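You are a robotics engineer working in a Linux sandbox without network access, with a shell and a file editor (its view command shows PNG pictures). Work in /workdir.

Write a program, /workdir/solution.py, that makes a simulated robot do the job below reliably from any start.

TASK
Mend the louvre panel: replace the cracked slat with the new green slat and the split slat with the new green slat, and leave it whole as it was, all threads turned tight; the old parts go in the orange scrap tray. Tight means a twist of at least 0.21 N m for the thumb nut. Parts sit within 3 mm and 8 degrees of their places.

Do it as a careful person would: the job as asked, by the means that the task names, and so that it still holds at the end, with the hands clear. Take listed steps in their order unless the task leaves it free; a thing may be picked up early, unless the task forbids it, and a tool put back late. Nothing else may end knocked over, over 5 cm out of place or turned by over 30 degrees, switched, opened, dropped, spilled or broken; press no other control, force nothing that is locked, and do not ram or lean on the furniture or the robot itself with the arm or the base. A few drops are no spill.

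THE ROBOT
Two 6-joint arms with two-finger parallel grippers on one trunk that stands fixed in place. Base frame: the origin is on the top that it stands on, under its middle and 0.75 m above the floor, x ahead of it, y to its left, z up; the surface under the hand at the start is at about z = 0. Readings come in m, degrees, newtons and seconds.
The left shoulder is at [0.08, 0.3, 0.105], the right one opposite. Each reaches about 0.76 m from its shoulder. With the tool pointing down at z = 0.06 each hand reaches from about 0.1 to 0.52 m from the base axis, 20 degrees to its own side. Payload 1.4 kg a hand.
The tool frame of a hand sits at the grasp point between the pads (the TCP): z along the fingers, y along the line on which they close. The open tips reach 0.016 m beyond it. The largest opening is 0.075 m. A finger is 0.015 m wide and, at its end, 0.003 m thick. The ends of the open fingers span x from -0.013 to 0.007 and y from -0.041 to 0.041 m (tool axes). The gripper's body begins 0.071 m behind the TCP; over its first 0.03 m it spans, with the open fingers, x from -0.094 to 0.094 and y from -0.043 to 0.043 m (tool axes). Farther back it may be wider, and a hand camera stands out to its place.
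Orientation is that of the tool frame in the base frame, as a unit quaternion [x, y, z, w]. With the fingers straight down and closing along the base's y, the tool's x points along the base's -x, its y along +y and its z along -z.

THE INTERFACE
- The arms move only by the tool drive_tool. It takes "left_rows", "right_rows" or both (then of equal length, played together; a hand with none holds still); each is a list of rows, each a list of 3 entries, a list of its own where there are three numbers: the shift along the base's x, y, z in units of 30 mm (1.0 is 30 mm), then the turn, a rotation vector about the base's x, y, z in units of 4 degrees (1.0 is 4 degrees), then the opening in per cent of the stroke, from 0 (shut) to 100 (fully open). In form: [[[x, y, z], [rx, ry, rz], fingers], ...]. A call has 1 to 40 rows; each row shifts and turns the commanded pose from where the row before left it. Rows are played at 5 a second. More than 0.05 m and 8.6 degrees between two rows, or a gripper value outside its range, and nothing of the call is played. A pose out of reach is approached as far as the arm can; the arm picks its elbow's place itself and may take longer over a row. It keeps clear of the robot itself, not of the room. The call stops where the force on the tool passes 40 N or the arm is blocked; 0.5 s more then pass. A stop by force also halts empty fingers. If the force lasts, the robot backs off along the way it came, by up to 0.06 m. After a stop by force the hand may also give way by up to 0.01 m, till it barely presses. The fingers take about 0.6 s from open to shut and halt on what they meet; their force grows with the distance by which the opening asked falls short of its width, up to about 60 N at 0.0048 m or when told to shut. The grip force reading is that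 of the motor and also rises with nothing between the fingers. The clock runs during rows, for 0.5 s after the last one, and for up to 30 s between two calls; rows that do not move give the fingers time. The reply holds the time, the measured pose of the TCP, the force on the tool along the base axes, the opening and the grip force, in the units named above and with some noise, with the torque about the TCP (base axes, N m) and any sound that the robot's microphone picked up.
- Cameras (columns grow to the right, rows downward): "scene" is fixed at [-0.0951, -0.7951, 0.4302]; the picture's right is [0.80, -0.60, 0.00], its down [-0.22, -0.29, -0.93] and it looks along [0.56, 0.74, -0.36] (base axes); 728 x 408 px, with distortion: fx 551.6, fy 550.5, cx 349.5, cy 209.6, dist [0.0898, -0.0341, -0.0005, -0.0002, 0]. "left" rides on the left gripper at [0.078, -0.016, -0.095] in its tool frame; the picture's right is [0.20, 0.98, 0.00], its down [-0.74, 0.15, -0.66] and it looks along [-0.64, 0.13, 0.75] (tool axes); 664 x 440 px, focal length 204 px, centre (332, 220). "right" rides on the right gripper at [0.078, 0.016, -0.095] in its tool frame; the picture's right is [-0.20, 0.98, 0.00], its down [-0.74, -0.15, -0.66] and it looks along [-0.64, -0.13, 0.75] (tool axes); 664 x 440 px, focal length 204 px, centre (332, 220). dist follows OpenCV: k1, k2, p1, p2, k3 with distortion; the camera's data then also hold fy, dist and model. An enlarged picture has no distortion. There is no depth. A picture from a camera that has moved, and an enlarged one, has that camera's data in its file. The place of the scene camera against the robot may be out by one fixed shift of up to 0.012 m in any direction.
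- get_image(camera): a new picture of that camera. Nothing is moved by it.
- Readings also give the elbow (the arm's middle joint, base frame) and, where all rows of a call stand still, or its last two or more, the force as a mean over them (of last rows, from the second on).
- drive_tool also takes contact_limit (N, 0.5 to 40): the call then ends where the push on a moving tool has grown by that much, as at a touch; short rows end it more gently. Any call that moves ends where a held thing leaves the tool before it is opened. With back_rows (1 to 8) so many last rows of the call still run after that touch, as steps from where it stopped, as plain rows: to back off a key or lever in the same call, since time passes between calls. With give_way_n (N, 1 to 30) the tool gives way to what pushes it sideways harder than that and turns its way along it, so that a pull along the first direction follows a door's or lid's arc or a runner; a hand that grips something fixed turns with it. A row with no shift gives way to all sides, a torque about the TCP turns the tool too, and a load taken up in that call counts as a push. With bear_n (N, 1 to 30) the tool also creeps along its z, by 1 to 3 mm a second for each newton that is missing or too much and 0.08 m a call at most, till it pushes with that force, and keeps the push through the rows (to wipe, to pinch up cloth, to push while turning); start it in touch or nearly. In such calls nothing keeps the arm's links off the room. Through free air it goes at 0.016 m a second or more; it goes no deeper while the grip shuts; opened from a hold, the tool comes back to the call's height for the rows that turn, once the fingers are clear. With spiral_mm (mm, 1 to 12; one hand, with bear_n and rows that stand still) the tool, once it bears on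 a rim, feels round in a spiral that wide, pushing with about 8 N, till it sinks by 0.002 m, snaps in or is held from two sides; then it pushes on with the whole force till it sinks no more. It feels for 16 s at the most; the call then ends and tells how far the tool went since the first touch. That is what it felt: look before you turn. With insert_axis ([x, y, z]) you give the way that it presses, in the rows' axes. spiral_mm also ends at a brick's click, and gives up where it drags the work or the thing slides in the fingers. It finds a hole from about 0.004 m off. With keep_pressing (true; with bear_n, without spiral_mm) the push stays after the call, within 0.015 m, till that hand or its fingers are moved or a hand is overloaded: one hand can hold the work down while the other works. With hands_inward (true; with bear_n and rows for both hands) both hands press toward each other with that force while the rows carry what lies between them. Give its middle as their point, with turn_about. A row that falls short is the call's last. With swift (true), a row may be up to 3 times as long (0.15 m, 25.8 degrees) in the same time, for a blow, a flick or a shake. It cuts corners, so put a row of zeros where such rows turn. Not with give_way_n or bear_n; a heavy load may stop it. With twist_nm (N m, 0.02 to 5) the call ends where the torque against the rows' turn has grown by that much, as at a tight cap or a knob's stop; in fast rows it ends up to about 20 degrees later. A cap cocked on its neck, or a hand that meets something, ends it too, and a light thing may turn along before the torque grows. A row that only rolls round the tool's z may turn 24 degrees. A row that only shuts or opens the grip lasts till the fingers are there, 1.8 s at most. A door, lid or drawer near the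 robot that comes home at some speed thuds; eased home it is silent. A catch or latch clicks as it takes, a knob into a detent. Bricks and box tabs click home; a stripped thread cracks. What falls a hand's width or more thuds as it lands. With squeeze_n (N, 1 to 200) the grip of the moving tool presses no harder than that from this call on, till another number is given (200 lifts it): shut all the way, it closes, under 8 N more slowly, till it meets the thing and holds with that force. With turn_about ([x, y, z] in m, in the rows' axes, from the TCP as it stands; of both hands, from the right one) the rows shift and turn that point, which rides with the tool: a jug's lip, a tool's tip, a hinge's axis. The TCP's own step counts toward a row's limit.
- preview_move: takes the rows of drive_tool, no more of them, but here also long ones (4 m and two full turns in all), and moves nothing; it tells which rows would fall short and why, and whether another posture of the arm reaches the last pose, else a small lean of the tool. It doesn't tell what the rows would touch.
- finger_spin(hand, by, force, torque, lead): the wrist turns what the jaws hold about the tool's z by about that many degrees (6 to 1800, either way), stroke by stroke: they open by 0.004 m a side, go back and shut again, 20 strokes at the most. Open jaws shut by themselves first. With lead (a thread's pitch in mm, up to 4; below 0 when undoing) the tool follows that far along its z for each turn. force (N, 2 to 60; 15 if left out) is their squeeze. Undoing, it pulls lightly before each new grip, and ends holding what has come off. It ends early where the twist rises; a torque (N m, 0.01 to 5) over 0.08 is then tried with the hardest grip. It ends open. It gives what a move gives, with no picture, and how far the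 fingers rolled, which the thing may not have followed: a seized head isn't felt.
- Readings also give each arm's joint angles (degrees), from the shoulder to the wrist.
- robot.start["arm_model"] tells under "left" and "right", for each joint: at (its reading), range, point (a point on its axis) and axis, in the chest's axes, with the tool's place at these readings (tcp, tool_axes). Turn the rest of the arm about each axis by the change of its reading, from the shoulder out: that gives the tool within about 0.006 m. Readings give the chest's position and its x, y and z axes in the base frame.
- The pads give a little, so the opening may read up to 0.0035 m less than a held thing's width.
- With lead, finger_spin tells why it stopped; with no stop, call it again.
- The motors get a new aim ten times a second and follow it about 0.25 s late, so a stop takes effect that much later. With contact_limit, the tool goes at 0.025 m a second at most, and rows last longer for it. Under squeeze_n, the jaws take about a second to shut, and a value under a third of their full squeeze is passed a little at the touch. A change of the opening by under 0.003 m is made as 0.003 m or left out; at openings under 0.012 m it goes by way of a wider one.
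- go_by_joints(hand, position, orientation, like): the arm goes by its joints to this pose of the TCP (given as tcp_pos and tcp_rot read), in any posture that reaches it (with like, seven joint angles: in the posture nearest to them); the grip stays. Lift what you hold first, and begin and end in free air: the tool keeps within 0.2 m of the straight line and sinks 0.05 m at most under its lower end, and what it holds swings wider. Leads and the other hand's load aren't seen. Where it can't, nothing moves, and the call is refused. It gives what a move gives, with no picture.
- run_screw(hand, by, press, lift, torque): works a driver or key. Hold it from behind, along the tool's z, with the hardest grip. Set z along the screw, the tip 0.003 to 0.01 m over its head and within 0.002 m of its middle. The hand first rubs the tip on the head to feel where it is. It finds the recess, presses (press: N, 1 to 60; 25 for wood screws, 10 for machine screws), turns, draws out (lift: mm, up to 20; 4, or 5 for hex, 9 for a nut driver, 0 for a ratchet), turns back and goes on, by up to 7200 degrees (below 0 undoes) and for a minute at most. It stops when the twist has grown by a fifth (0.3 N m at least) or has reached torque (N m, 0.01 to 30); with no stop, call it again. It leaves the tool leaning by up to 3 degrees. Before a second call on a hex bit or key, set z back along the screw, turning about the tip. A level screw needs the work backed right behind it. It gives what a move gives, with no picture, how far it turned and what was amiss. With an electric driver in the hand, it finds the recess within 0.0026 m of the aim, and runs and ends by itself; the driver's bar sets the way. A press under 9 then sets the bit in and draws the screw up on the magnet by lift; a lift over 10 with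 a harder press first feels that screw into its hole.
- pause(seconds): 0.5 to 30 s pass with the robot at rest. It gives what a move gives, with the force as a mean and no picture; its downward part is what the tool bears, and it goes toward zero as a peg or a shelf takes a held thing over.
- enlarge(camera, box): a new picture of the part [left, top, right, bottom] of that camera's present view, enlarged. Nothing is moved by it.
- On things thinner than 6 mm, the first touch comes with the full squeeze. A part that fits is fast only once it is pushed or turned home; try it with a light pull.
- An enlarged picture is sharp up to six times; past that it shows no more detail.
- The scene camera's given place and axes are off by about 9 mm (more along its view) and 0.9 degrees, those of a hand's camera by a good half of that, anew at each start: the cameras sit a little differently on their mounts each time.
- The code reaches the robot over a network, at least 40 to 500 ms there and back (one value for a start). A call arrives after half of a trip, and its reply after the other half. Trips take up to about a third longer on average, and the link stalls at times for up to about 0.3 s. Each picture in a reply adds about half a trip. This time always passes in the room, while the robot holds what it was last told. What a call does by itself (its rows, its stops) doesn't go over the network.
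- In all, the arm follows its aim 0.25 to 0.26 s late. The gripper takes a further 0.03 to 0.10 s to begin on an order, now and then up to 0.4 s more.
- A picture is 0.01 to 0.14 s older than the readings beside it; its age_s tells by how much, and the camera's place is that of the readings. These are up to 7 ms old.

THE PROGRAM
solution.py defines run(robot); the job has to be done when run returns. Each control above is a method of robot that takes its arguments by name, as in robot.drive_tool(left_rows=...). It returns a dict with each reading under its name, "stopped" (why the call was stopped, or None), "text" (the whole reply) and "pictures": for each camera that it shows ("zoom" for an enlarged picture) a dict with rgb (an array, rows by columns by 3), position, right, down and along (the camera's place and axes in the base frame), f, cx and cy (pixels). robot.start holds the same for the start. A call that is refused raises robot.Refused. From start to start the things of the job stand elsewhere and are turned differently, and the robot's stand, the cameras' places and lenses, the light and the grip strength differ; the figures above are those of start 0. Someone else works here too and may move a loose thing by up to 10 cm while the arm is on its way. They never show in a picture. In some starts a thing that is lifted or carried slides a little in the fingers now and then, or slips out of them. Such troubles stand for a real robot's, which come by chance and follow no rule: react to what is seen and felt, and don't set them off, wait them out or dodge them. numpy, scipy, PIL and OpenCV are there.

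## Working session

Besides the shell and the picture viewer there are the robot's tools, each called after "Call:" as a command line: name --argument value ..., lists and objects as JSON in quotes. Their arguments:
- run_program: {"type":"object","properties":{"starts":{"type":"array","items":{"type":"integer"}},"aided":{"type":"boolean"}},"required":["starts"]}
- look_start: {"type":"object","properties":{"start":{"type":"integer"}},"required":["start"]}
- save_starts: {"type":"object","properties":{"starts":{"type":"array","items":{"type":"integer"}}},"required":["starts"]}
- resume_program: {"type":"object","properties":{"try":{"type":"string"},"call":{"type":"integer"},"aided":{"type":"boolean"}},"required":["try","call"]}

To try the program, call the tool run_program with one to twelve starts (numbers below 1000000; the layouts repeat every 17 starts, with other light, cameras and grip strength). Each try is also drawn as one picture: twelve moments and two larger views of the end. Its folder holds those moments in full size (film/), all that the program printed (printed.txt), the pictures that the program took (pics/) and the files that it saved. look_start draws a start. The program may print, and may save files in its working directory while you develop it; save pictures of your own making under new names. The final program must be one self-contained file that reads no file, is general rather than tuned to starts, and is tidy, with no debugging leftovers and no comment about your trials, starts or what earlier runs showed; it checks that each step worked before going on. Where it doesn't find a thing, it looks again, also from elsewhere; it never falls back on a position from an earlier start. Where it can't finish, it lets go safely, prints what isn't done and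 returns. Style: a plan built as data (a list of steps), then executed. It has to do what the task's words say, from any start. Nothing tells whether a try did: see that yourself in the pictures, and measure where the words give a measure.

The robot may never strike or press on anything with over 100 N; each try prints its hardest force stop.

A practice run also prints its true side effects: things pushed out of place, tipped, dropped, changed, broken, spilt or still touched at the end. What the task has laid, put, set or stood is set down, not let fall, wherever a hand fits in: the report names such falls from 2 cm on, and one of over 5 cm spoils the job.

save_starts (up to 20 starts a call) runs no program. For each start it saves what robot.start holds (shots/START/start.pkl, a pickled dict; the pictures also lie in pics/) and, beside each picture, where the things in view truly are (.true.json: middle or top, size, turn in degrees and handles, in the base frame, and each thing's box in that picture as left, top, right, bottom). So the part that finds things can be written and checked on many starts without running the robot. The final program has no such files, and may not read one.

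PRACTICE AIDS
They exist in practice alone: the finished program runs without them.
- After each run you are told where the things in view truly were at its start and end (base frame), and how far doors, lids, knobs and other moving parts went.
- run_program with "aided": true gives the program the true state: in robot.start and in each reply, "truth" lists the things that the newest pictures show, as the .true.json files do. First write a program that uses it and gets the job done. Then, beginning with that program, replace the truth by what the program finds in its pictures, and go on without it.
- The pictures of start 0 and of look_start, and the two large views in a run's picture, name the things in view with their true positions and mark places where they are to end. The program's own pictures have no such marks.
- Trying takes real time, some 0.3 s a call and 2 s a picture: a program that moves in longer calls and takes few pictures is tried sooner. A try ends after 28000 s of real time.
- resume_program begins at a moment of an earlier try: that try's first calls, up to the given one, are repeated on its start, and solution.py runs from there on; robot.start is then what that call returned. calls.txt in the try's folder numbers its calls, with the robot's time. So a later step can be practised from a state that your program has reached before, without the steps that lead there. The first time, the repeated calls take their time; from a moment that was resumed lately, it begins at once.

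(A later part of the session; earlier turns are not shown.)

View /workdir/runs/017_start38/film.png

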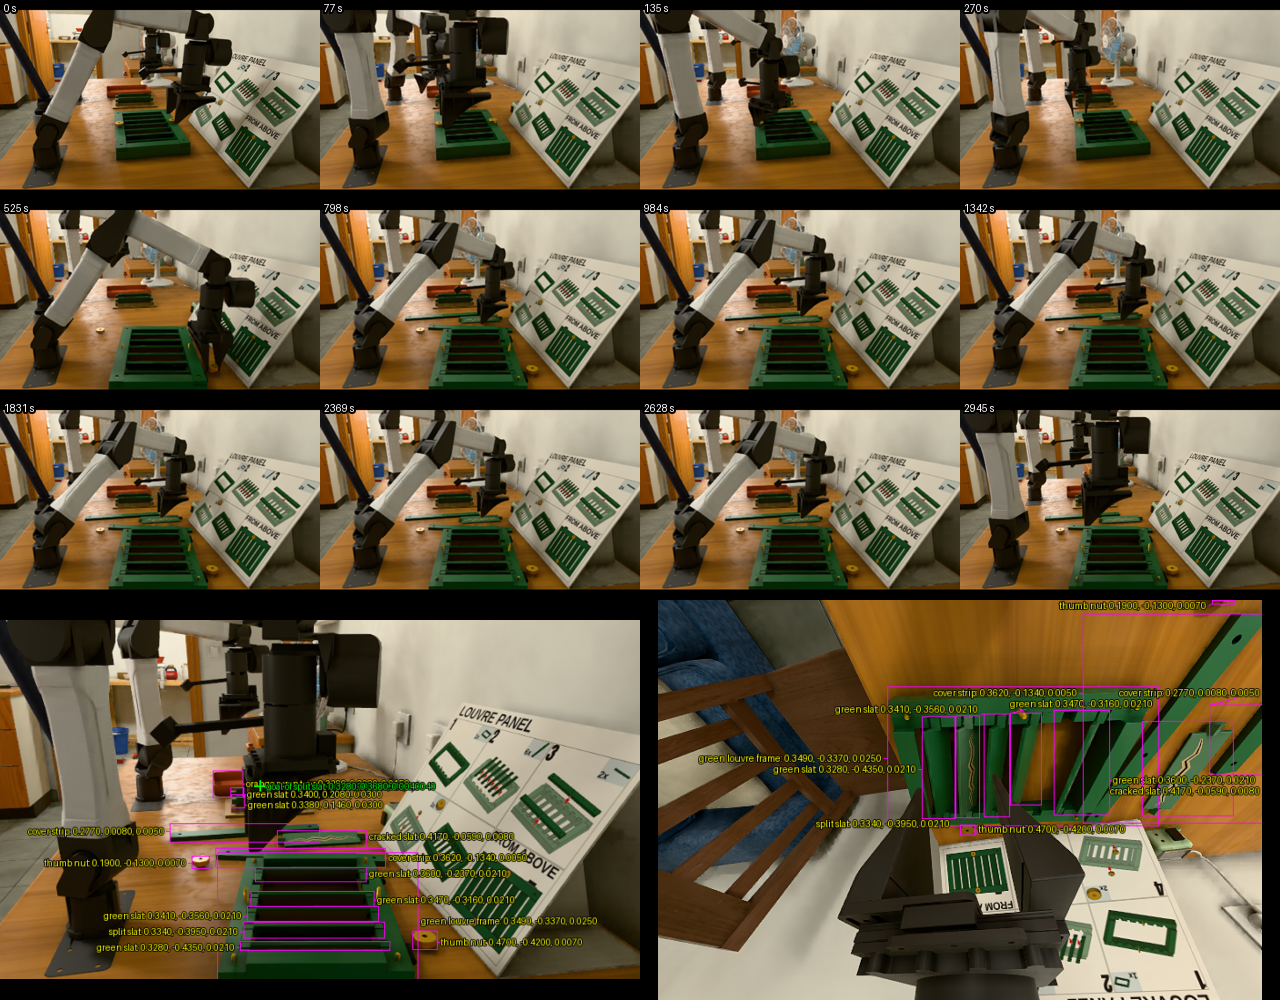

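```bash
cd /workdir && wc -l src/*.py dev/*.py mk.py && cat src/a_geom.py src/b_parts.py
```

```text
   188 src/a_geom.py
    79 src/b_parts.py
   323 src/c_vision.py
   274 src/d_arm.py
   247 src/e_room.py
   644 src/f_job.py
    47 src/g_plan.py
    44 dev/base.py
    27 dev/drops.py
    66 dev/dry.py
    15 dev/e1.py
    54 dev/e2.py
    41 dev/e3.py
    40 dev/e4.py
   114 dev/fit.py
    58 dev/hooks.py
    52 dev/off.py
    33 dev/run.py
     8 dev/show.py
    17 dev/t1.py
    14 dev/t10.py
    10 dev/t11.py
    18 dev/t12.py
    19 dev/t13.py
    34 dev/t14.py
    18 dev/t15.py
     8 dev/t16.py
    14 dev/t17.py
    22 dev/t18.py
    17 dev/t19.py
    49 dev/t2.py
    34 dev/t3.py
    23 dev/t4.py
     6 dev/t5.py
    54 dev/t6.py
    15 dev/t7.py
     3 dev/t8.py
    25 dev/t9.py
    12 dev/tight.py
    78 dev/vis.py
     7 mk.py
  2851 total
import copy
from collections import namedtuple
from contextlib import suppress
from itertools import islice

import cv2
import numpy as np
from scipy.optimize import least_squares
from scipy.spatial import ConvexHull
from scipy.spatial.transform import Rotation

MM = 0.001


class Failed(Exception):
    """A step could not be done."""


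# ---------------------------------------------------------------- rigid motions (4 x 4 matrices)

def from_twist(v):
    """The motion for a shift and a rotation vector, or a stack of motions for rows of them."""
    v = np.array(v, float)
    T = np.tile(np.eye(4), v.shape[:-1] + (1, 1))
    T[..., :3, :3] = Rotation.from_rotvec(v[..., 3:].copy()).as_matrix()
    T[..., :3, 3] = v[..., :3]
    return T


def to_twist(T):
    return np.r_[T[:3, 3], Rotation.from_matrix(T[:3, :3]).as_rotvec()]


def shift(x=0.0, y=0.0, z=0.0):
    return from_twist([x, y, z, 0, 0, 0])


def turn(x=0.0, y=0.0, z=0.0):
    """Rotation by a rotation vector in degrees."""
    return from_twist(np.r_[0, 0, 0, np.radians([x, y, z])])


def inv(T):
    out = np.eye(4)
    out[:3, :3] = T[:3, :3].T
    out[:3, 3] = -T[:3, :3].T @ T[:3, 3]
    return out


def apply(T, points):
    return np.asarray(points, float) @ T[:3, :3].T + T[:3, 3]


def gap(A, B):
    """Shift and rotation vector, along the base axes, that lead from pose A to pose B."""
    return np.r_[B[:3, 3] - A[:3, 3], Rotation.from_matrix(B[:3, :3] @ A[:3, :3].T).as_rotvec()]


def distance(A, B, lever=0.12):
    """The larger of the shift between two poses and what their turn does at the end of a lever."""
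    step = gap(A, B)
    return max(np.linalg.norm(step[:3]), lever * np.linalg.norm(step[3:]))


def heading(T):
    return np.degrees(np.arctan2(T[1, 0], T[0, 0]))


def tilt(T):
    return np.degrees(np.arccos(np.clip(T[2, 2], -1, 1)))


def flat(x, y, yaw=0.0, z=0.0):
    return shift(x, y, z) @ turn(z=yaw)


def level(T, z=0.0):
    return flat(T[0, 3], T[1, 3], heading(T), z)


def raised(T, height):
    return shift(z=height) @ T


def at_height(T, z):
    return raised(T, z - T[2, 3])


DOWN = turn(y=180)
UP = np.array([0.0, 0.0, 1.0])


def lean(tool):
    """How far a tool is from pointing straight down."""
    return 180 - tilt(tool)


# ---------------------------------------------------------------- convex solids

PLAIN, GREEN, ORANGE, BRASS, LID, HOLE, HAND = range(7)
GREENNESS = np.array([-0.25, 0.45, -0.45, -0.25, -0.12, np.nan, np.nan])


class Solid:
    """A convex solid: corners, face planes, and edges as (corner, corner, face, face, smooth)."""

    def __init__(self, corners, normals, offsets, edges, colour):
        self.corners, self.normals, self.offsets = corners, normals, offsets
        self.edges, self.colour = edges, colour

    def moved(self, T):
        out = copy.copy(self)
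        out.corners = apply(T, self.corners)
        out.normals = self.normals @ T[:3, :3].T
        out.offsets = self.offsets + out.normals @ T[:3, 3]
        return out


def moved(solids, T):
    return [s.moved(T) for s in solids]


def prism(outline, z, colour, smooth=False):
    """An anticlockwise outline drawn out between the heights z."""
    outline = np.array(outline, float)
    n = len(outline)
    corners = np.vstack([np.c_[outline, np.full(n, h)] for h in sorted(z)])
    along = np.roll(outline, -1, 0) - outline
    sides = np.c_[along[:, 1], -along[:, 0], np.zeros(n)] / np.linalg.norm(along, axis=1)[:, None]
    normals = np.vstack([sides, [0, 0, -1], [0, 0, 1]])
    offsets = (normals * corners[[*range(n), 0, n]]).sum(1)
    edges = []
    for i in range(n):
        j = (i + 1) % n
        edges += [(i, j, i, n, False), (n + i, n + j, i, n + 1, False), (j, n + j, i, j, smooth)]
    return Solid(corners, normals, offsets, edges, colour)


def box(x, y, z, colour=GREEN):
    (x0, x1), (y0, y1) = sorted(x), sorted(y)
    return prism([(x0, y0), (x1, y0), (x1, y1), (x0, y1)], z, colour)


def cylinder(x, y, radius, z, colour=BRASS, sides=12):
    a = np.arange(sides) * 2 * np.pi / sides
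    radius = radius * 2 / (1 + np.cos(np.pi / sides))
    return prism(np.c_[x + radius * np.cos(a), y + radius * np.sin(a)], z, colour, smooth=True)


def hull(points, colour=HAND):
    points = np.array(points, float)
    planes = np.unique(ConvexHull(points).equations.round(9), axis=0)
    return Solid(points, planes[:, :3], -planes[:, 3], [], colour)


def cast(solids, eye, rays):
    """For each ray: the depth of the first solid it meets, its index (or -1) and the normal there."""
    depth = np.full(len(rays), 9.0)
    index = np.full(len(rays), -1)
    normal = np.zeros((len(rays), 3))
    for k, solid in enumerate(solids):
        slope = rays @ solid.normals.T
        slope[np.abs(slope) < 1e-12] = 1e-12
        t = (solid.offsets - solid.normals @ eye) / slope
        entries = np.where(slope < 0, t, -1)
        enter, leave = entries.max(1), np.where(slope > 0, t, 9).min(1)
        hit = (0 < enter) & (enter < leave) & (enter < depth)
        depth[hit], index[hit], normal[hit] = enter[hit], k, solid.normals[entries[hit].argmax(1)]
    return depth, index, normal


def overlap(points, solids):
    """How deep the deepest of some points lies in the table or in one of the solids."""
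    low = points[points[:, 2] < max([0] + [s.corners[:, 2].max() for s in solids])]
    return max([-points[:, 2].min()] + [(s.offsets - low @ s.normals.T).min(1).max(initial=-1) for s in solids])


def edge_points(solids, spacing):
    """Points along the edges of solids, each with its direction, its two faces' normals and its edge's smoothness."""
    found = []
    for solid in solids:
        for a, b, f, g, smooth in solid.edges:
            start, along = solid.corners[a], solid.corners[b] - solid.corners[a]
            n = max(1, round(np.linalg.norm(along) / spacing))
            found += [(start + (i + 0.5) / n * along, along / n, solid.normals[f], solid.normals[g], smooth) for i in range(n)]
    return [np.array(column) for column in zip(*found)]


# ---------------------------------------------------------------- the parts
# Frame axes: x along the slats, y along the strips, z up from the table, origin between the studs.

STUD_X, STUD_TOP = 0.090, 0.049
RAIL_TOP, STRIP_TOP = 0.027, 0.037
DOWEL_Y = 0.130
SLAT_Y = [0.04 * (i - 2.5) for i in range(6)]
SLAT_Z, SLAT_LEAN = 0.021, 40.0
TRAY_FLOOR, REST_Z = 0.004, 0.030


def both(a):
    return -a, a


def frame_solids():
    notches = [-0.15] + [y + side for y in SLAT_Y for side in both(0.0078)] + [0.15]
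    solids = []
    for s in both(1):
        solids += [box((s * 0.0872, s * 0.105), both(0.15), (0, RAIL_TOP)),
                   box((s * 0.075, s * 0.0873), both(0.15), (0, 0.015)),
                   box(both(0.0748), (s * 0.124, s * 0.15), (0, 0.0366)),
                   cylinder(s * STUD_X, 0, 0.003, (RAIL_TOP, STUD_TOP - MM))]
        solids += [box((s * 0.075, s * 0.0873), tooth, (0.014, RAIL_TOP)) for tooth in zip(notches[::2], notches[1::2])]
        solids += [cylinder(s * STUD_X, y, 0.0028, (RAIL_TOP, 0.0342)) for y in both(DOWEL_Y)]
    return solids


def bar(half_x, half_y, corner, z):
    """A green bar along z with its long edges taken off by the steps in corner."""
    half = [(half_x - dx, half_y - dy) for dx, dy in corner]
    half += [(-x, y) for x, y in half[::-1]]
    return prism(np.r_[half, np.negative(half)], z, GREEN, smooth=True)


def slat_solids():
    plate = bar(0.022, 0.003, [(0, 0.0018), (0.0005, 0.0005), (0.0018, 0)], both(0.073))
    tenons = [bar(0.006, 0.006, [(0, 0.0011), (0.0011, 0)], (s * 0.071, s * 0.0861)) for s in both(1)]
    return moved([plate], turn(x=SLAT_LEAN) @ turn(y=90)) + moved(tenons, turn(y=90))


def strip_solids():
    holes = [cylinder(x, 0, 0.0037, (0.009, 0.01001), HOLE) for x in (-DOWEL_Y, 0, DOWEL_Y)]
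    return [box(both(0.148), both(0.0145), (0, 0.01))] + holes


def nut_solids():
    return [cylinder(0, 0, 0.014, (0.0056, 0.0134), sides=24), cylinder(0, 0, 0.0133, (0.013, 0.014), LID, sides=24),
            cylinder(0, 0, 0.0074, (0, 0.0057), sides=16), cylinder(0, 0, 0.0034, (0.013, 0.01401), HOLE)]


def tray_solids():
    walls = [box((s * 0.112, s * 0.115), both(0.075), (0, 0.03), ORANGE) for s in both(1)]
    walls += [box(both(0.115), (s * 0.072, s * 0.075), (0, 0.03), ORANGE) for s in both(1)]
    return walls + [box(both(0.114), both(0.074), (0, TRAY_FLOOR), ORANGE)]


def rest_solids():
    bars = [box((s * 0.077, s * 0.087), both(0.049), (0, 0.024), PLAIN) for s in both(1)]
    return bars + [box(both(0.1), both(0.065), (0, 0.006), PLAIN)]


def hand_solids(opening):
    """Slightly oversized fingers and palm in the tool frame."""
    sections = [((-0.011, 0.0085), 0.0035, 0.0168), ((-0.085, 0.010), 0.0235, -0.060), ((-0.085, 0.010), 0.0235, -0.08)]
    fingers = [hull([(x, s * (opening / 2 + y), z) for xs, thick, z in sections for x in xs for y in (-0.0008, thick)])
               for s in both(1)]
    return fingers + [hull([(x, y, z) for x in (-0.094, 0.011) for y in both(0.045) for z in (-0.065, -0.2)])]


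def hand_points(opening):
    """Points all over the fingers, the gripper's body and the camera, in the tool frame."""
    bulk = [box(both(0.094), both(0.043), (-0.071, -0.11)), box((0.06, 0.1), both(0.04), (-0.08, -0.125))]
    u = np.array([0, 0.03, 0.08, 0.15, 0.3, 0.5])[:, None, None, None]
    return np.vstack([(u * s.corners + (1 - u) * s.corners[:, None]).reshape(-1, 3) for s in hand_solids(opening)[:2] + bulk])


def corners(solids):
    return np.vstack([solid.corners for solid in solids])
```

```bash
cd /workdir && cat src/c_vision.py
```

```text
# ---------------------------------------------------------------- pictures

class View:
    """A picture of a hand camera, with the readings of its arm."""

    def __init__(self, picture, arm):
        self.arm = arm
        self.image = cv2.GaussianBlur(np.asarray(picture["rgb"], np.float32), (0, 0), 0.7)
        self.size = np.array(self.image.shape[1::-1])
        self.f, self.centre = picture["f"], np.array([picture["cx"], picture["cy"]])
        self.read = camera_pose(picture) @ inv(arm.given_mount)
        self.joints, self.opening = arm.joints, arm.opening

    @property
    def tool(self):
        return self.arm.true_pose(self.read, self.joints)

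    @property
    def camera(self):
        return self.tool @ self.arm.mount

    def pixels(self, local):
        """Pixels of points that are given in the camera's frame."""
        return local[..., :2] / np.maximum(local[..., 2:], 1e-4) * self.f + self.centre

    def rays(self, pixels):
        return np.c_[(pixels - self.centre) / self.f, np.ones(len(pixels))]

    def inside(self, local, margin=4):
        pixels = self.pixels(local)
        return (local[:, 2] > 0.02) & (pixels > margin).all(1) & (pixels < self.size - margin).all(1)

    def sample(self, pixels):
        grid = np.float32(pixels - 0.5)
        return cv2.remap(self.image, grid, None, cv2.INTER_LINEAR, borderMode=cv2.BORDER_REPLICATE)

    def hand(self):
        return moved(hand_solids(self.opening), self.tool)

    def colours(self, points, screens=()):
        """The colours at a grid of points in the room, and which of them are in sight."""
        camera = self.camera
        local = apply(inv(camera), points)
        seen = self.inside(local.reshape(-1, 3))
        rays = points.reshape(-1, 3)[seen] - camera[:3, 3]
        seen[seen] = cast(self.hand() + list(screens), camera[:3, 3], rays)[0] > 0.995
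        return self.sample(self.pixels(local)), seen.reshape(points.shape[:-1])


def camera_pose(picture):
    T = shift(*picture["position"])
    T[:3, :3] = Rotation.from_matrix(np.c_[picture["right"], picture["down"], picture["along"]]).as_matrix()
    return T


def greenness(rgb):
    return (rgb[..., 1] - rgb[..., 0]) / (rgb[..., 1] + rgb[..., 0] + 20)


def hue(rgb):
    red, green, blue = np.moveaxis(rgb, -1, 0)
    return np.degrees(np.arctan2(np.sqrt(3) * (green - blue), 2 * red - green - blue))


def table_like(rgb):
    """How far the hue lies from that of the table (degrees), and whether the colour is as full as the table's."""
    fullness = (rgb[..., 0] - rgb[..., 2]) / (rgb[..., 0] + 10)
    wood = (fullness > 0.35) & (np.abs(hue(rgb) - 35) < 12)
    if not wood.any():
        return hue(rgb), wood
    return hue(rgb) - np.median(hue(rgb)[wood]), fullness > 0.5 * np.median(fullness[wood])


def is_bare(rgb):
    off, full = table_like(rgb)
    return full & (np.abs(off) < 10)


def is_green(rgb):
    return np.clip(greenness(rgb) / 0.1, -1, 1)


def is_orange(rgb):
    off, full = table_like(rgb)
    return np.where(full & (off < -10) & (rgb[..., 0] > 90), 1.0, -1.0)


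def is_brass(rgb):
    off, full = table_like(rgb)
    return np.where(full & (off < 30), np.clip(off / 5 - 1, -1, 1), -1.0)


# ---------------------------------------------------------------- coarse search in a view from above

def search(view, look, around, reach, screens, count, cell=0.003):
    """The best places [(score, pose)] of a flat pattern at a height.

    tell(colours) is +1 on the thing's colour and -1 elsewhere. The pattern is a list of
    (half length in x, half length in y, expected value), each painted over the one before.
    """
    tell, patches, height, yaws = look[:4]
    radius = int(np.hypot(*patches[0][:2]) / cell) + 1
    steps = np.arange(-int(reach / cell) - radius, int(reach / cell) + radius + 1) * cell
    x, y = np.meshgrid(around[0] + steps, around[1] + steps, indexing="ij")
    colours, seen = view.colours(np.dstack([x, y, np.full_like(x, height)]), screens)
    plan = np.float32(tell(colours) * seen)
    u, v = np.mgrid[-radius:radius + 1, -radius:radius + 1] * cell
    scores = []
    for yaw in np.radians(yaws):
        a, b = u * np.cos(yaw) + v * np.sin(yaw), v * np.cos(yaw) - u * np.sin(yaw)
        pattern = np.zeros(u.shape, np.float32)
        for half_x, half_y, value in patches:
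            pattern[(np.abs(a) <= half_x) & (np.abs(b) <= half_y)] = value
        for side in (pattern > 0, pattern < 0):
            pattern[side] /= 2 * side.sum()
        scores.append(cv2.matchTemplate(plan, pattern, cv2.TM_CCORR))
    best, best_yaw = np.max(scores, 0), np.argmax(scores, 0)
    x, y = x[radius:-radius, radius:-radius], y[radius:-radius, radius:-radius]
    found = []
    for _ in range(count):
        k = np.unravel_index(best.argmax(), best.shape)
        found.append((float(best[k]), flat(x[k], y[k], yaws[best_yaw[k]])))
        best[np.hypot(x - x[k], y - y[k]) < 0.03] = -1
    return found


# ---------------------------------------------------------------- fitting a model to the edges in pictures

def model_edges(view, solids, others, pose):
    """Points on the visible edges of a model, their pixels and normals, and the step in greenness across them."""
    to_camera = inv(view.camera) @ pose
    eye = inv(to_camera)[:3, 3]
    points, tangents, owners = [], [], []
    for k, solid in enumerate(solids):
        faces_eye = solid.normals @ eye > solid.offsets
        for a, b, f, g, smooth in solid.edges:
            if faces_eye[f] != faces_eye[g] or (faces_eye[f] and not smooth):
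                start, along = solid.corners[a], solid.corners[b] - solid.corners[a]
                length = np.linalg.norm(along) / np.linalg.norm(start + along / 2 - eye) * view.f
                n = int(np.clip(round(length / 5), 1, 150))
                points.append(start + (np.arange(n)[:, None] + 0.5) / n * along)
                tangents += [along] * n
                owners += [k] * n
    points, tangents, owners = np.vstack([np.zeros((0, 3))] + points), np.reshape(tangents, (-1, 3)), np.array(owners)
    keep = view.inside(apply(to_camera, points))
    points, tangents, owners = points[keep], tangents[keep] @ to_camera[:3, :3].T, owners[keep]
    local = apply(to_camera, points)
    pixels = view.pixels(local)
    along = tangents[:, :2] * local[:, 2:] - local[:, :2] * tangents[:, 2:]
    normals = along[:, ::-1] * [1, -1] / (np.linalg.norm(along, axis=1)[:, None] + 1e-12)

    scene = solids + moved(view.hand() + list(others), inv(pose))
    colours = np.array([s.colour for s in scene] + [PLAIN])
    (depth_a, hit_a, face_a), (depth_b, hit_b, face_b) = [
        cast(scene, eye, view.rays(pixels + 0.8 * s * normals) @ to_camera[:3, :3]) for s in both(1)]
    slack = 1.5 * MM + 4 * local[:, 2] / view.f
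    keep = ((hit_a == owners) | (hit_b == owners)) & (np.minimum(depth_a, depth_b) > local[:, 2] - slack)
    keep &= (colours[hit_a] != HAND) & (colours[hit_b] != HAND)
    keep &= (np.abs(depth_a - depth_b) > slack) | ((face_a * face_b).sum(1) < 0.85) | (colours[hit_a] != colours[hit_b])
    green_step = np.nan_to_num(GREENNESS[colours[hit_b]] - GREENNESS[colours[hit_a]])
    return points[keep], pixels[keep], normals[keep], green_step[keep]


def picture_edges(view, pixels, normals, green_step, reach):
    """Offsets and strengths of the three clearest edges across each model edge point."""
    steps = np.arange(-reach - 1.5, reach + 1.51, 0.5)
    across = pixels[:, None] + steps[None, :, None] * normals[:, None]
    along = (normals[:, ::-1] * [-1, 1])[:, None]
    profile = np.mean([view.sample(across + a * along) for a in (-1.5, 0, 1.5)], 0)
    slope = np.linalg.norm(profile[:, 2:] - profile[:, :-2], axis=2)
    before, here, after = slope[:, :-2], slope[:, 1:-1], slope[:, 2:]
    peak = (here > before) & (here >= after)
    offsets = steps[2:-2] + peak * 0.25 * (after - before) / (np.abs(2 * here - before - after) + 1e-6)
    contrast = here / np.sqrt(profile[:, 2:-2].mean(2) + 10)
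    green = np.pad(greenness(profile), ((0, 0), (2, 2)), mode="edge")
    agrees = np.clip((green[:, 8:] - green[:, :-8]) / (0.3 * green_step[:, None] + 1e-9), 0, 1)
    strength = peak * np.clip((contrast - 0.2) / 0.8, 0, 1) * np.where(green_step[:, None] != 0, agrees, 0.6)
    order = np.argsort(-strength - 1e-4 * here * peak, axis=1)[:, :3]
    return np.take_along_axis(offsets, order, 1), np.take_along_axis(strength, order, 1)


def fit(views, solids, guess, spread, others=(), reaches=(6, 3, 1.5)):
    """The pose of a model that fits the views, and the share of its edges that is found there.

    The share is that of the worst supported direction of motion, so it is low for a half match.
    spread: how far the pose may lie from the guess, along and about its own axes (mm, degrees).
    reaches: how far edges are looked for in each round (mm).
    """
    prior = np.diag(np.r_[np.array(spread[:3]) * MM, np.radians(spread[3:])] ** -2.0)
    pose, share = guess, 0.0
    for reach_mm in reaches:
        measured = []
        for view in views:
            points, pixels, normals, green_step = model_edges(view, solids, others, pose)
            keep = (green_step != 0) | (reach_mm < 5) | (np.count_nonzero(green_step) < 30)
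            if keep.sum() >= 8:
                points, pixels, normals, green_step = points[keep], pixels[keep], normals[keep], green_step[keep]
                to_camera = inv(view.camera)
                reach = max(2.5, round(reach_mm * MM * view.f / np.median(apply(to_camera @ pose, points)[:, 2])))
                telling = (green_step != 0) | (np.count_nonzero(green_step) < 30)
                measured.append((view, to_camera, reach, points, pixels, normals, telling,
                                 *picture_edges(view, pixels, normals, green_step, reach)))
        if sum(len(entry[3]) for entry in measured) < 20:
            return pose, 0.0
        for narrowing in np.geomspace(0.7, 0.15, 6):
            H, b = prior.copy(), -prior @ to_twist(inv(guess) @ pose)
            expected, found = prior.copy(), prior.copy()
            for view, to_camera, reach, points, pixels, normals, telling, offsets, strengths in measured:
                sigma = max(reach * narrowing, 0.6)
                local = apply(to_camera @ pose, points)
                misses = offsets - ((view.pixels(local) - pixels) * normals).sum(1)[:, None]
                weights = strengths / (1 + (misses / sigma) ** 2) ** 2
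                pick = np.arange(len(points)), weights.argmax(1)
                pull = np.c_[normals, -(normals * local[:, :2]).sum(1) / local[:, 2]] * view.f / local[:, 2:]
                pull = pull @ (to_camera @ pose)[:3, :3]
                J = np.c_[pull, np.cross(points, pull)]
                weight = weights[pick] / max(sigma, 1.5) ** 2
                H += J.T @ (J * weight[:, None])
                b += J.T @ (weight * misses[pick])
                near = np.abs(misses[pick]) < np.maximum(1.5, MM * view.f / local[:, 2])
                near &= telling & (strengths[pick] > 0.1)
                expected += J[telling].T @ J[telling]
                found += J[near].T @ J[near]
            pose = pose @ from_twist(np.linalg.solve(H, b))
        share = float(np.linalg.eigvals(np.linalg.solve(expected, found)).real.min())
    return pose, share



# ---------------------------------------------------------------- wide search in all six freedoms

DIRECTIONS = 8


def edge_distances(view, tell, known):
    """For each direction and pixel: how far it is to an edge beside a thing's colour that known solids do not explain."""
    blur = 0.5 + view.f / 800
    root = cv2.GaussianBlur(np.sqrt(view.image + 25), (0, 0), blur)
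    slopes = np.array([cv2.Sobel(root, cv2.CV_32F, *order) for order in ((1, 0), (0, 1))]) * 100 * blur
    dx, dy = np.take_along_axis(slopes, (slopes ** 2).sum(0).argmax(2)[None, ..., None], 3)[..., 0]
    least = max(50, 3.5 * np.percentile(np.hypot(dx, dy), 40))
    edges = cv2.Canny(np.int16(dx), np.int16(dy), least, 1.8 * least, L2gradient=True) > 0
    coloured = (tell(view.image) > 0) & (view.image.max(2) > 30)
    edges &= cv2.dilate(np.uint8(coloured), np.ones((2 * round(view.f / 70) + 1,) * 2)) > 0
    _, pixels, normals, _ = model_edges(view, list(known), (), np.eye(4))
    maps = []
    for direction in np.arange(DIRECTIONS) * np.pi / DIRECTIONS:
        along, limit = np.array([-np.sin(direction), np.cos(direction)]), np.sin(np.pi / DIRECTIONS)
        blank = np.uint8(~edges | (np.abs(dx * along[0] + dy * along[1]) > limit * np.hypot(dx, dy)))
        strokes = pixels[np.abs(normals @ along) < 1.5 * limit][:, None] + np.outer(both(4), along)
        cv2.polylines(blank, list(np.int32(strokes)), False, 1, max(5, round(view.f / 90)))
        maps.append(cv2.distanceTransform(blank, cv2.DIST_L2, 3))
    return np.array(maps)


def edge_match(views, maps, model, poses, slack):
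    """For a stack of poses: the share of a model's outline that lies within about slack of edges in the views."""
    points, tangents, first, second, smooth = model
    matched, total = 0, 1e-9
    for view, distances in zip(views, maps):
        to_camera = inv(view.camera) @ poses
        R, t = np.float32(to_camera[:, :3, :3]), np.float32(to_camera[:, :3, 3:])
        eye = -(R * t).sum(1)
        faces = [eye @ normals.T > (normals * points).sum(1) for normals in (first, second)]
        (x, y, z), (dx, dy, dz) = np.swapaxes(R @ np.float32(points.T) + t, 0, 1), np.swapaxes(R @ np.float32(tangents.T), 0, 1)
        z = np.maximum(z, 0.02)
        du, dv = dx - x / z * dz, dy - y / z * dz
        length = np.hypot(du, dv) * ((faces[0] != faces[1]) | (faces[0] & ~smooth))
        u, v = [np.clip(a / z * view.f + c, 0, n - 1).astype(int) for a, c, n in zip((x, y), view.centre, view.size)]
        k = np.round(np.arctan2(-du, dv) / np.pi * DIRECTIONS).astype(int) % DIRECTIONS
        near = 1 / (1 + (distances[k, v, u] * z / (view.f * slack)) ** 2)
        inside = (0 < u) & (u < view.size[0] - 1) & (0 < v) & (v < view.size[1] - 1)
        matched, total = matched + (length * np.where(inside, near, 0.25)).sum(1), total + length.sum(1)
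    return matched / total


def support(views, maps, solids, pose, others):
    """How much of a model's visible outline lies on edges in the views, less a third of all of it."""
    total = 0.0
    for view, distances in zip(views, maps):
        points, pixels, normals, _ = model_edges(view, solids, others, pose)
        scale = apply(inv(view.camera) @ pose, points)[:, 2] / view.f
        k = np.round(np.arctan2(normals[:, 1], normals[:, 0]) / np.pi * DIRECTIONS).astype(int) % DIRECTIONS
        miss = distances[k, np.int32(pixels[:, 1]), np.int32(pixels[:, 0])] / np.maximum(1.5, 0.6 * MM / scale)
        total += (scale * (1 / (1 + miss ** 2) - 1 / 3)).sum()
    return total


def seek(views, solids, tell, guesses, spread, others):
    """The pose of a model, anywhere near one of some guesses, and its share as in fit.

    spread: how far it may lie from a guess, along and about the model's own axes (mm, degrees).
    """
    random = np.random.default_rng(0)
    maps = [edge_distances(view, tell, others) for view in views]
    model = edge_points(solids, 0.008)
    size = np.ptp(model[0], axis=0)
    wide = np.r_[np.array(spread[:3]) * MM, np.radians(spread[3:])]
    narrow = np.minimum(wide, np.r_[np.maximum(size / 30, 2 * MM), 6 * MM / (size.sum() - size)])

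    def match(poses, slack):
        parts = np.array_split(poses.reshape(-1, 4, 4), poses.size // 8000 + 1)
        return np.concatenate([edge_match(views, maps, model, part, slack) for part in parts]).reshape(poses.shape[:-2])

    fits = [(0.0, guesses[0], 0.0)]
    for guess in guesses:
        poses = guess @ from_twist(random.normal(size=(6000, 6)) * wide)
        poses = poses[np.argsort(-match(poses, 4 * MM))[:32]]
        for scale in np.geomspace(2, 0.3, 24):
            steps = random.normal(size=(20, 6)) * narrow * scale * (random.random((20, 6)) < 0.5)
            tries = poses[:, None] @ from_twist(np.r_[np.zeros((1, 6)), steps])
            scores = match(tries, 2 * MM * scale ** 0.7)
            poses = tries[np.arange(len(tries)), scores.argmax(1)]
        tried = []
        for pose in poses[np.argsort(-scores.max(1))]:
            fresh = len(tried) < 3 and all(distance(pose, other, 0.03) > 4 * MM for other in tried)
            if fresh and overlap(apply(pose, model[0]), others) < 8 * MM:
                tried.append(pose)
                pose, share = fit(views, solids, pose, np.minimum(spread, 8), others, (3, 1.5, 1.5))
                if overlap(apply(pose, model[0]), others) < 5 * MM:
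                    fits.append((support(views, maps, solids, pose, others), pose, share))
    print("DEV seek", [v.n for v in views], [("%.3f %.2f" % (m, s), fmt(p)) for m, p, s in sorted(fits, key=lambda entry: -entry[0])[:3]])
    return max(fits, key=lambda entry: entry[0])[1:]
```

```bash
cd /workdir && cat src/d_arm.py src/g_plan.py
```

```text
# ---------------------------------------------------------------- an arm

JOINTS = [0, 1, 3, 4, 5, 6]
STROKE = 0.075
STILL = np.zeros(6)
CLEAR = 0.095
STIFFNESS = 2500
HOMES = {"right": flat(0.25, -0.40, 0, 0.16) @ DOWN, "left": flat(0.24, 0.42, 0, 0.16) @ DOWN}
TIP_MARK = (0.0060, 0.0016, 0.0145)


class Arm:
    """One arm. Poses given to it and by it are true ones: its calibration corrects the readings."""

    def __init__(self, robot, side):
        self.robot, self.side = robot, side
        start = robot.start
        model, chest = start["arm_model"][side], np.array(start["chest position"])
        self.model_joints = np.radians(model["at"])[JOINTS]
        self.limits = np.radians(model["range"])[JOINTS]
        self.pivots = np.array(model["point"])[JOINTS] + chest
        self.axes = np.array(model["axis"])[JOINTS]
        self.model_tool = shift(*(np.array(model["tcp"]) + chest))
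        self.model_tool[:3, :3] = Rotation.from_matrix(np.transpose(model["tool_axes"])).as_matrix()
        self.note(start)
        self.given_mount = self.mount = inv(self.read) @ camera_pose(start["pictures"][side])
        self.errors, self.base = np.zeros(12), np.eye(4)
        self.fingers = 100.0
        self.partner = self.held = self.in_hand = self.grip = self.lost = None

    def note(self, reply):
        side = self.side
        self.read = shift(*reply[side + "_tcp_pos"])
        self.read[:3, :3] = Rotation.from_quat(reply[side + "_tcp_rot"]).as_matrix()
        self.joints = np.radians(reply[side + "_joint angles"])[JOINTS]
        self.opening = reply[side + "_opening"]
        self.force, self.torque = np.array(reply[side + "_ft_force"]), np.array(reply[side + "_torque"])
        return reply

    # kinematics

    def forward(self, joints):
        """The tool's pose and the Jacobian at these joint angles."""
        T, pivots, axes = np.eye(4), [], []
        turns = Rotation.from_rotvec(self.axes * (joints - self.model_joints)[:, None]).as_matrix()
        for pivot, axis, R in zip(self.pivots, self.axes, turns):
            pivots.append(apply(T, pivot))
            axes.append(T[:3, :3] @ axis)
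            T = T @ np.r_[np.c_[R, pivot - R @ pivot], [[0, 0, 0, 1]]]
        T = T @ self.model_tool
        return T, np.c_[np.cross(axes, T[:3, 3] - pivots), axes].T

    def solve(self, goal):
        """Joint angles that come nearest to a pose, position first, and the pose that they give."""
        joints, scale = self.joints.copy(), np.repeat([1, 0.05], 3)
        low, high = self.limits.T + np.radians([[1], [-1]])
        T, J = self.forward(joints)
        joints[-1] = (joints[-1] + gap(T, goal)[3:] @ J[3:, -1] + np.pi) % (2 * np.pi) - np.pi
        joints = np.clip(joints, low, high)
        for _ in range(60):
            T, J = self.forward(joints)
            miss, J = gap(T, goal) * scale, J * scale[:, None]
            pull = J.T @ miss
            J = J * ~((joints <= low) & (pull < 0) | (joints >= high) & (pull > 0))
            step = np.linalg.solve(J.T @ J + 1e-5 * np.eye(6), J.T @ miss)
            if np.abs(step).max() < 2e-4:
                break
            joints = np.clip(joints + step * min(1, 0.3 / np.abs(step).max()), low, high)
        return joints, T

    def correction(self, joints):
        """The motion from the read pose to the true one: each joint has an offset and a slope."""
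        true_joints = joints + self.errors[:6] + self.errors[6:] * (joints - self.model_joints)
        return self.base @ self.forward(true_joints)[0] @ inv(self.forward(joints)[0])

    def true_pose(self, read, joints):
        return self.correction(joints) @ read

    def read_pose(self, true):
        """What the readings will be at a true pose."""
        read = true
        for _ in range(2):
            read = inv(self.correction(self.solve(read)[0])) @ true
        return read

    def aim(self, true):
        """The readings to aim at for a true pose, or for the nearest one in reach."""
        read = self.read_pose(true)
        nearest = self.solve(read)[1]
        return read if distance(read, nearest) < 0.5 * MM else nearest

    @property
    def tool(self):
        return self.true_pose(self.read, self.joints)

    def reaches(self, goal):
        read = self.read_pose(goal)
        return distance(read, self.solve(read)[1]) < 2 * MM

    def has_room(self, goal, opening, obstacles, slack):
        """Whether the hand can get to a pose along its fingers."""
        path = [goal, goal @ shift(z=-0.01), goal @ shift(z=-0.03)]
        points = np.vstack([apply(pose, hand_points(opening)) for pose in path])
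        stand = cylinder(*self.pivots[0, :2], 0.07, (0, 0.2))
        return overlap(points, obstacles + [stand]) < slack and self.reaches(path[0]) and self.reaches(path[-1])

    # motion

    def row(self, step=STILL, fingers=None):
        fingers = self.fingers if fingers is None else fingers
        return [list(step[:3] / 0.03), list(np.degrees(step[3:]) / 4), fingers]

    def drive(self, rows, **options):
        reply = self.note(self.robot.drive_tool(**{self.side + "_rows": rows}, **options))
        if self.held and abs(self.opening - self.grip.width) > 3 * MM:
            self.lost, self.held = self.held, None
            raise Failed(f"a {self.lost[0]} slipped out of the fingers")
        return reply

    def head_for(self, read_goal, pace, gain=1.0, **options):
        step = gap(self.read, read_goal) * gain
        n = max(np.linalg.norm(step[:3]) / pace, np.linalg.norm(step[3:]) / np.radians(8), 1)
        n = min(int(np.ceil(n)), 39)
        return self.drive([self.row(step / n)] * n + [self.row()], **options)

    def move(self, goal, within=5 * MM, pace=0.025):
        """Go straight to a pose through free air and settle there."""
        read_goal = self.aim(goal)
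        for attempt in range(3 if within > MM else 5):
            reply = self.head_for(read_goal, pace, 1.0 if attempt < 2 else 0.6)
            push = np.linalg.norm(self.force)
            if push > 15:
                self.drive([self.row(np.r_[self.force / STIFFNESS + self.force / push * 5 * MM, 0, 0, 0])])
            if push > 15 or reply["stopped"]:
                raise Failed(f"the {self.side} arm met something on its way")
            if distance(self.read, read_goal) < within:
                break

    def travel(self, goal, within=5 * MM):
        """Go up, across and down to a pose, with the other arm out of the way."""
        if goal is not HOMES[self.side]:
            self.partner.go_home()
        height = max(CLEAR, min(self.tool[2, 3], goal[2, 3]))
        if distance(at_height(self.tool, 0), at_height(goal, 0)) > 0.012:
            if self.tool[2, 3] < height - 0.01:
                self.move(at_height(self.tool, height), within=0.02)
            if goal[2, 3] < height - 0.01:
                self.move(at_height(goal, height), within=0.02)
        self.move(goal, within)

    def go_home(self):
        if distance(self.tool, HOMES[self.side]) > 0.04:
            self.travel(HOMES[self.side], within=0.02)

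    def pull(self, way, limit=9.0):
        """Shift the tool by a vector; tell whether something holds it back."""
        return bool(self.head_for(self.aim(shift(*way) @ self.tool), 4 * MM, contact_limit=limit)["stopped"])

    def creep(self, goal, way, step=2.5 * MM, steer=True):
        """Go in short steps along a direction up to a pose; stop and tell where something resists."""
        for _ in range(40):
            left = (goal - self.tool)[:3, 3] @ way
            if left < 0.5 * MM:
                break
            if steer:
                ahead = shift(*(-way * max(left - step, 0))) @ goal
            else:
                ahead = shift(*(way * min(left, step))) @ self.tool
            self.head_for(self.aim(ahead), 4 * MM)
            if -self.force @ way > 3 or np.linalg.norm(self.torque) > 0.13:
                return True
        return False

    def ease(self, way):
        """Take back most of the push after a touch."""
        self.drive([self.row(np.r_[way * min(self.force @ way + 1, 0) / STIFFNESS, 0, 0, 0])])

    def wiggle(self, radius, yaw):
        """Feel round in widening circles, rocking about the upright."""
        a = np.linspace(0, 4 * np.pi, 21)
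        reach = np.sin(np.pi * np.linspace(0, 1, 21) ** 1.5) ** 0.7
        path = np.c_[radius * np.cos(a), radius * np.sin(a), np.zeros((21, 3)), np.radians(yaw) * np.sin(1.5 * a)] * reach[:, None]
        self.drive([self.row(step) for step in np.diff(path, axis=0)] + [self.row()])

    def set_fingers(self, opening, **options):
        self.fingers = float(np.clip(100 * opening / STROKE, 0, 100))
        self.drive([self.row()] * 2, **options)

    def rows_through(self, poses, fingers):
        reads = [self.read_pose(pose) for pose in poses]
        return [self.row(gap(a, b), fingers) for a, b in zip(reads, reads[1:])]

    # seeing

    def look(self):
        view = View(self.robot.get_image(camera=self.side)["pictures"][self.side], self)
        self.read, self.plain_view = view.read, view
        return view

    def zoom(self, points, margin=12):
        """An enlarged picture of these points in the room."""
        plain = self.plain_view
        pixels = plain.pixels(apply(inv(self.tool @ self.mount), points))
        low, high = pixels.min(0) - margin, pixels.max(0) + margin
        half = plain.size / 2 * np.clip(((high - low) / plain.size).max(), 1 / 6, 1)
        middle = np.clip((low + high) / 2, half, plain.size - half)
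        window = [int(round(v)) for v in (*(middle - half), *(middle + half))]
        return View(self.robot.enlarge(camera=self.side, box=window)["pictures"]["zoom"], self)

    def tip_marks(self, opening):
        x, y, z = TIP_MARK
        return np.array([(x, s * (opening / 2 + y), z) for s in both(1)])

    def find_tips(self, view):
        """Pixels of the two fingertips against the bare table."""
        marks = apply(inv(self.mount), self.tip_marks(view.opening))
        image = view.image
        warmth = image[..., 0] - image[..., 2]
        tips = []
        for pixel, scale in zip(view.pixels(marks), view.f / marks[:, 2]):
            half = int(0.014 * scale)
            u, v = np.maximum(pixel.astype(int) - half, 0)
            window = warmth[v:v + 2 * half, u:u + 2 * half]
            table, finger = np.median(window[:4]), np.percentile(window, 2)
            dark = window < (table + finger) / 2
            labels = cv2.connectedComponents(np.uint8(dark))[1]
            rim = labels[-1][labels[-1] > 0]
            if table - finger < 25 or not len(rim):
                return None
            rows, columns = np.nonzero(labels == np.bincount(rim).argmax())
            top = rows < rows.min() + 1.4 * MM * scale
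            tips.append((u + columns[top].mean() + 0.5, v + rows[top].mean() + 0.5))
        return np.array(tips)

    def calibrate_mount(self):
        """Find where the camera sits on the hand from the fingertips at two openings."""
        self.look()
        sightings = []
        for opening in (0.03, STROKE):
            self.set_fingers(opening)
            view = self.zoom(apply(self.tool, self.tip_marks(STROKE)), margin=30)
            tips = self.find_tips(view)
            if tips is None:
                return False
            sightings.append((view, tips))

        def mount(x):
            return shift(*x[:3]) @ self.given_mount @ from_twist(np.r_[0, 0, 0, x[3:]])

        def misses(x):
            seen = [view.pixels(apply(inv(mount(x)), self.tip_marks(view.opening))) - tips for view, tips in sightings]
            return np.r_[np.ravel(seen), x[:3] / 0.006, x[3:] / np.radians(0.3)]

        result = least_squares(misses, np.zeros(6), x_scale=0.01)
        if np.abs(result.fun[:8]).max() > 2.0:
            return False
        self.mount = mount(result.x)
        return True

    def calibrate_joints(self, sightings):
        """Find the joint errors from [(view, pose of one still, level thing in that view's camera)]."""
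        first = sightings[0][0].camera @ sightings[0][1]
        spread = np.radians(np.repeat([2.5, 0.5], 6))

        def misses(x):
            self.errors = x[3:]
            thing = flat(x[0], x[1], np.degrees(x[2]))
            out = [gap(view.tool, thing @ inv(seen) @ inv(self.mount)) for view, seen in sightings]
            return np.r_[np.ravel(out / np.repeat([0.8 * MM, np.radians(0.2)], 3)), x[3:] / spread]

        start = np.r_[first[:2, 3], np.radians(heading(first)), self.errors]
        result = least_squares(misses, start, x_scale=0.01, loss="soft_l1", f_scale=1.5)
        misfit = np.sqrt(np.mean(misses(result.x) ** 2))
        return flat(*result.x[:2], np.degrees(result.x[2])), misfit


PLAN = [
    ("calibrate the right arm", Job.calibrate_right),
    ("find the damaged slats", Job.find_damage),
    ("calibrate the left arm", Job.calibrate_left),
    ("find the new slats and the tray", Job.find_supplies),
    ("take off the near nut", Job.take_off, ("nut", NEAR)),
    ("take off the far nut", Job.take_off, ("nut", FAR)),
    ("take off the near strip", Job.take_off, ("strip", NEAR)),
    ("take off the far strip", Job.take_off, ("strip", FAR)),
    ("lay the first damaged slat in the tray", Job.scrap_slat, 0),
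    ("put in the first new slat", Job.put_in_slat, 0),
    ("lay the second damaged slat in the tray", Job.scrap_slat, 1),
    ("put in the second new slat", Job.put_in_slat, 1),
    ("put on the far strip", Job.put_on_strip, FAR),
    ("put on the near strip", Job.put_on_strip, NEAR),
    ("put on the far nut", Job.put_on_nut, FAR),
    ("tighten the far nut", Job.tighten_nut, FAR),
    ("put on the near nut", Job.put_on_nut, NEAR),
    ("tighten the near nut", Job.tighten_nut, NEAR),
    ("take the hands away", Job.clear_hands),
]
ATTEMPTS = 6


def carry_out(job, robot, name, step, *arguments):
    """Do one step of the plan, again where it goes wrong; tell whether it got done."""
    for attempt in range(ATTEMPTS):
        try:
            if attempt:
                job.take_stock()
            step(job, *arguments)
            return True
        except (Failed, robot.Refused) as trouble:
            print(f"While trying to {name}: {trouble}.")
    return False


def run(robot):
    job = Job(robot)
    for number, step in enumerate(PLAN):
        if not carry_out(job, robot, *step):
            job.give_up()
            print("Not done:", "; ".join(name for name, *_ in PLAN[number:]))
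            return
    print("The panel is mended.")
```

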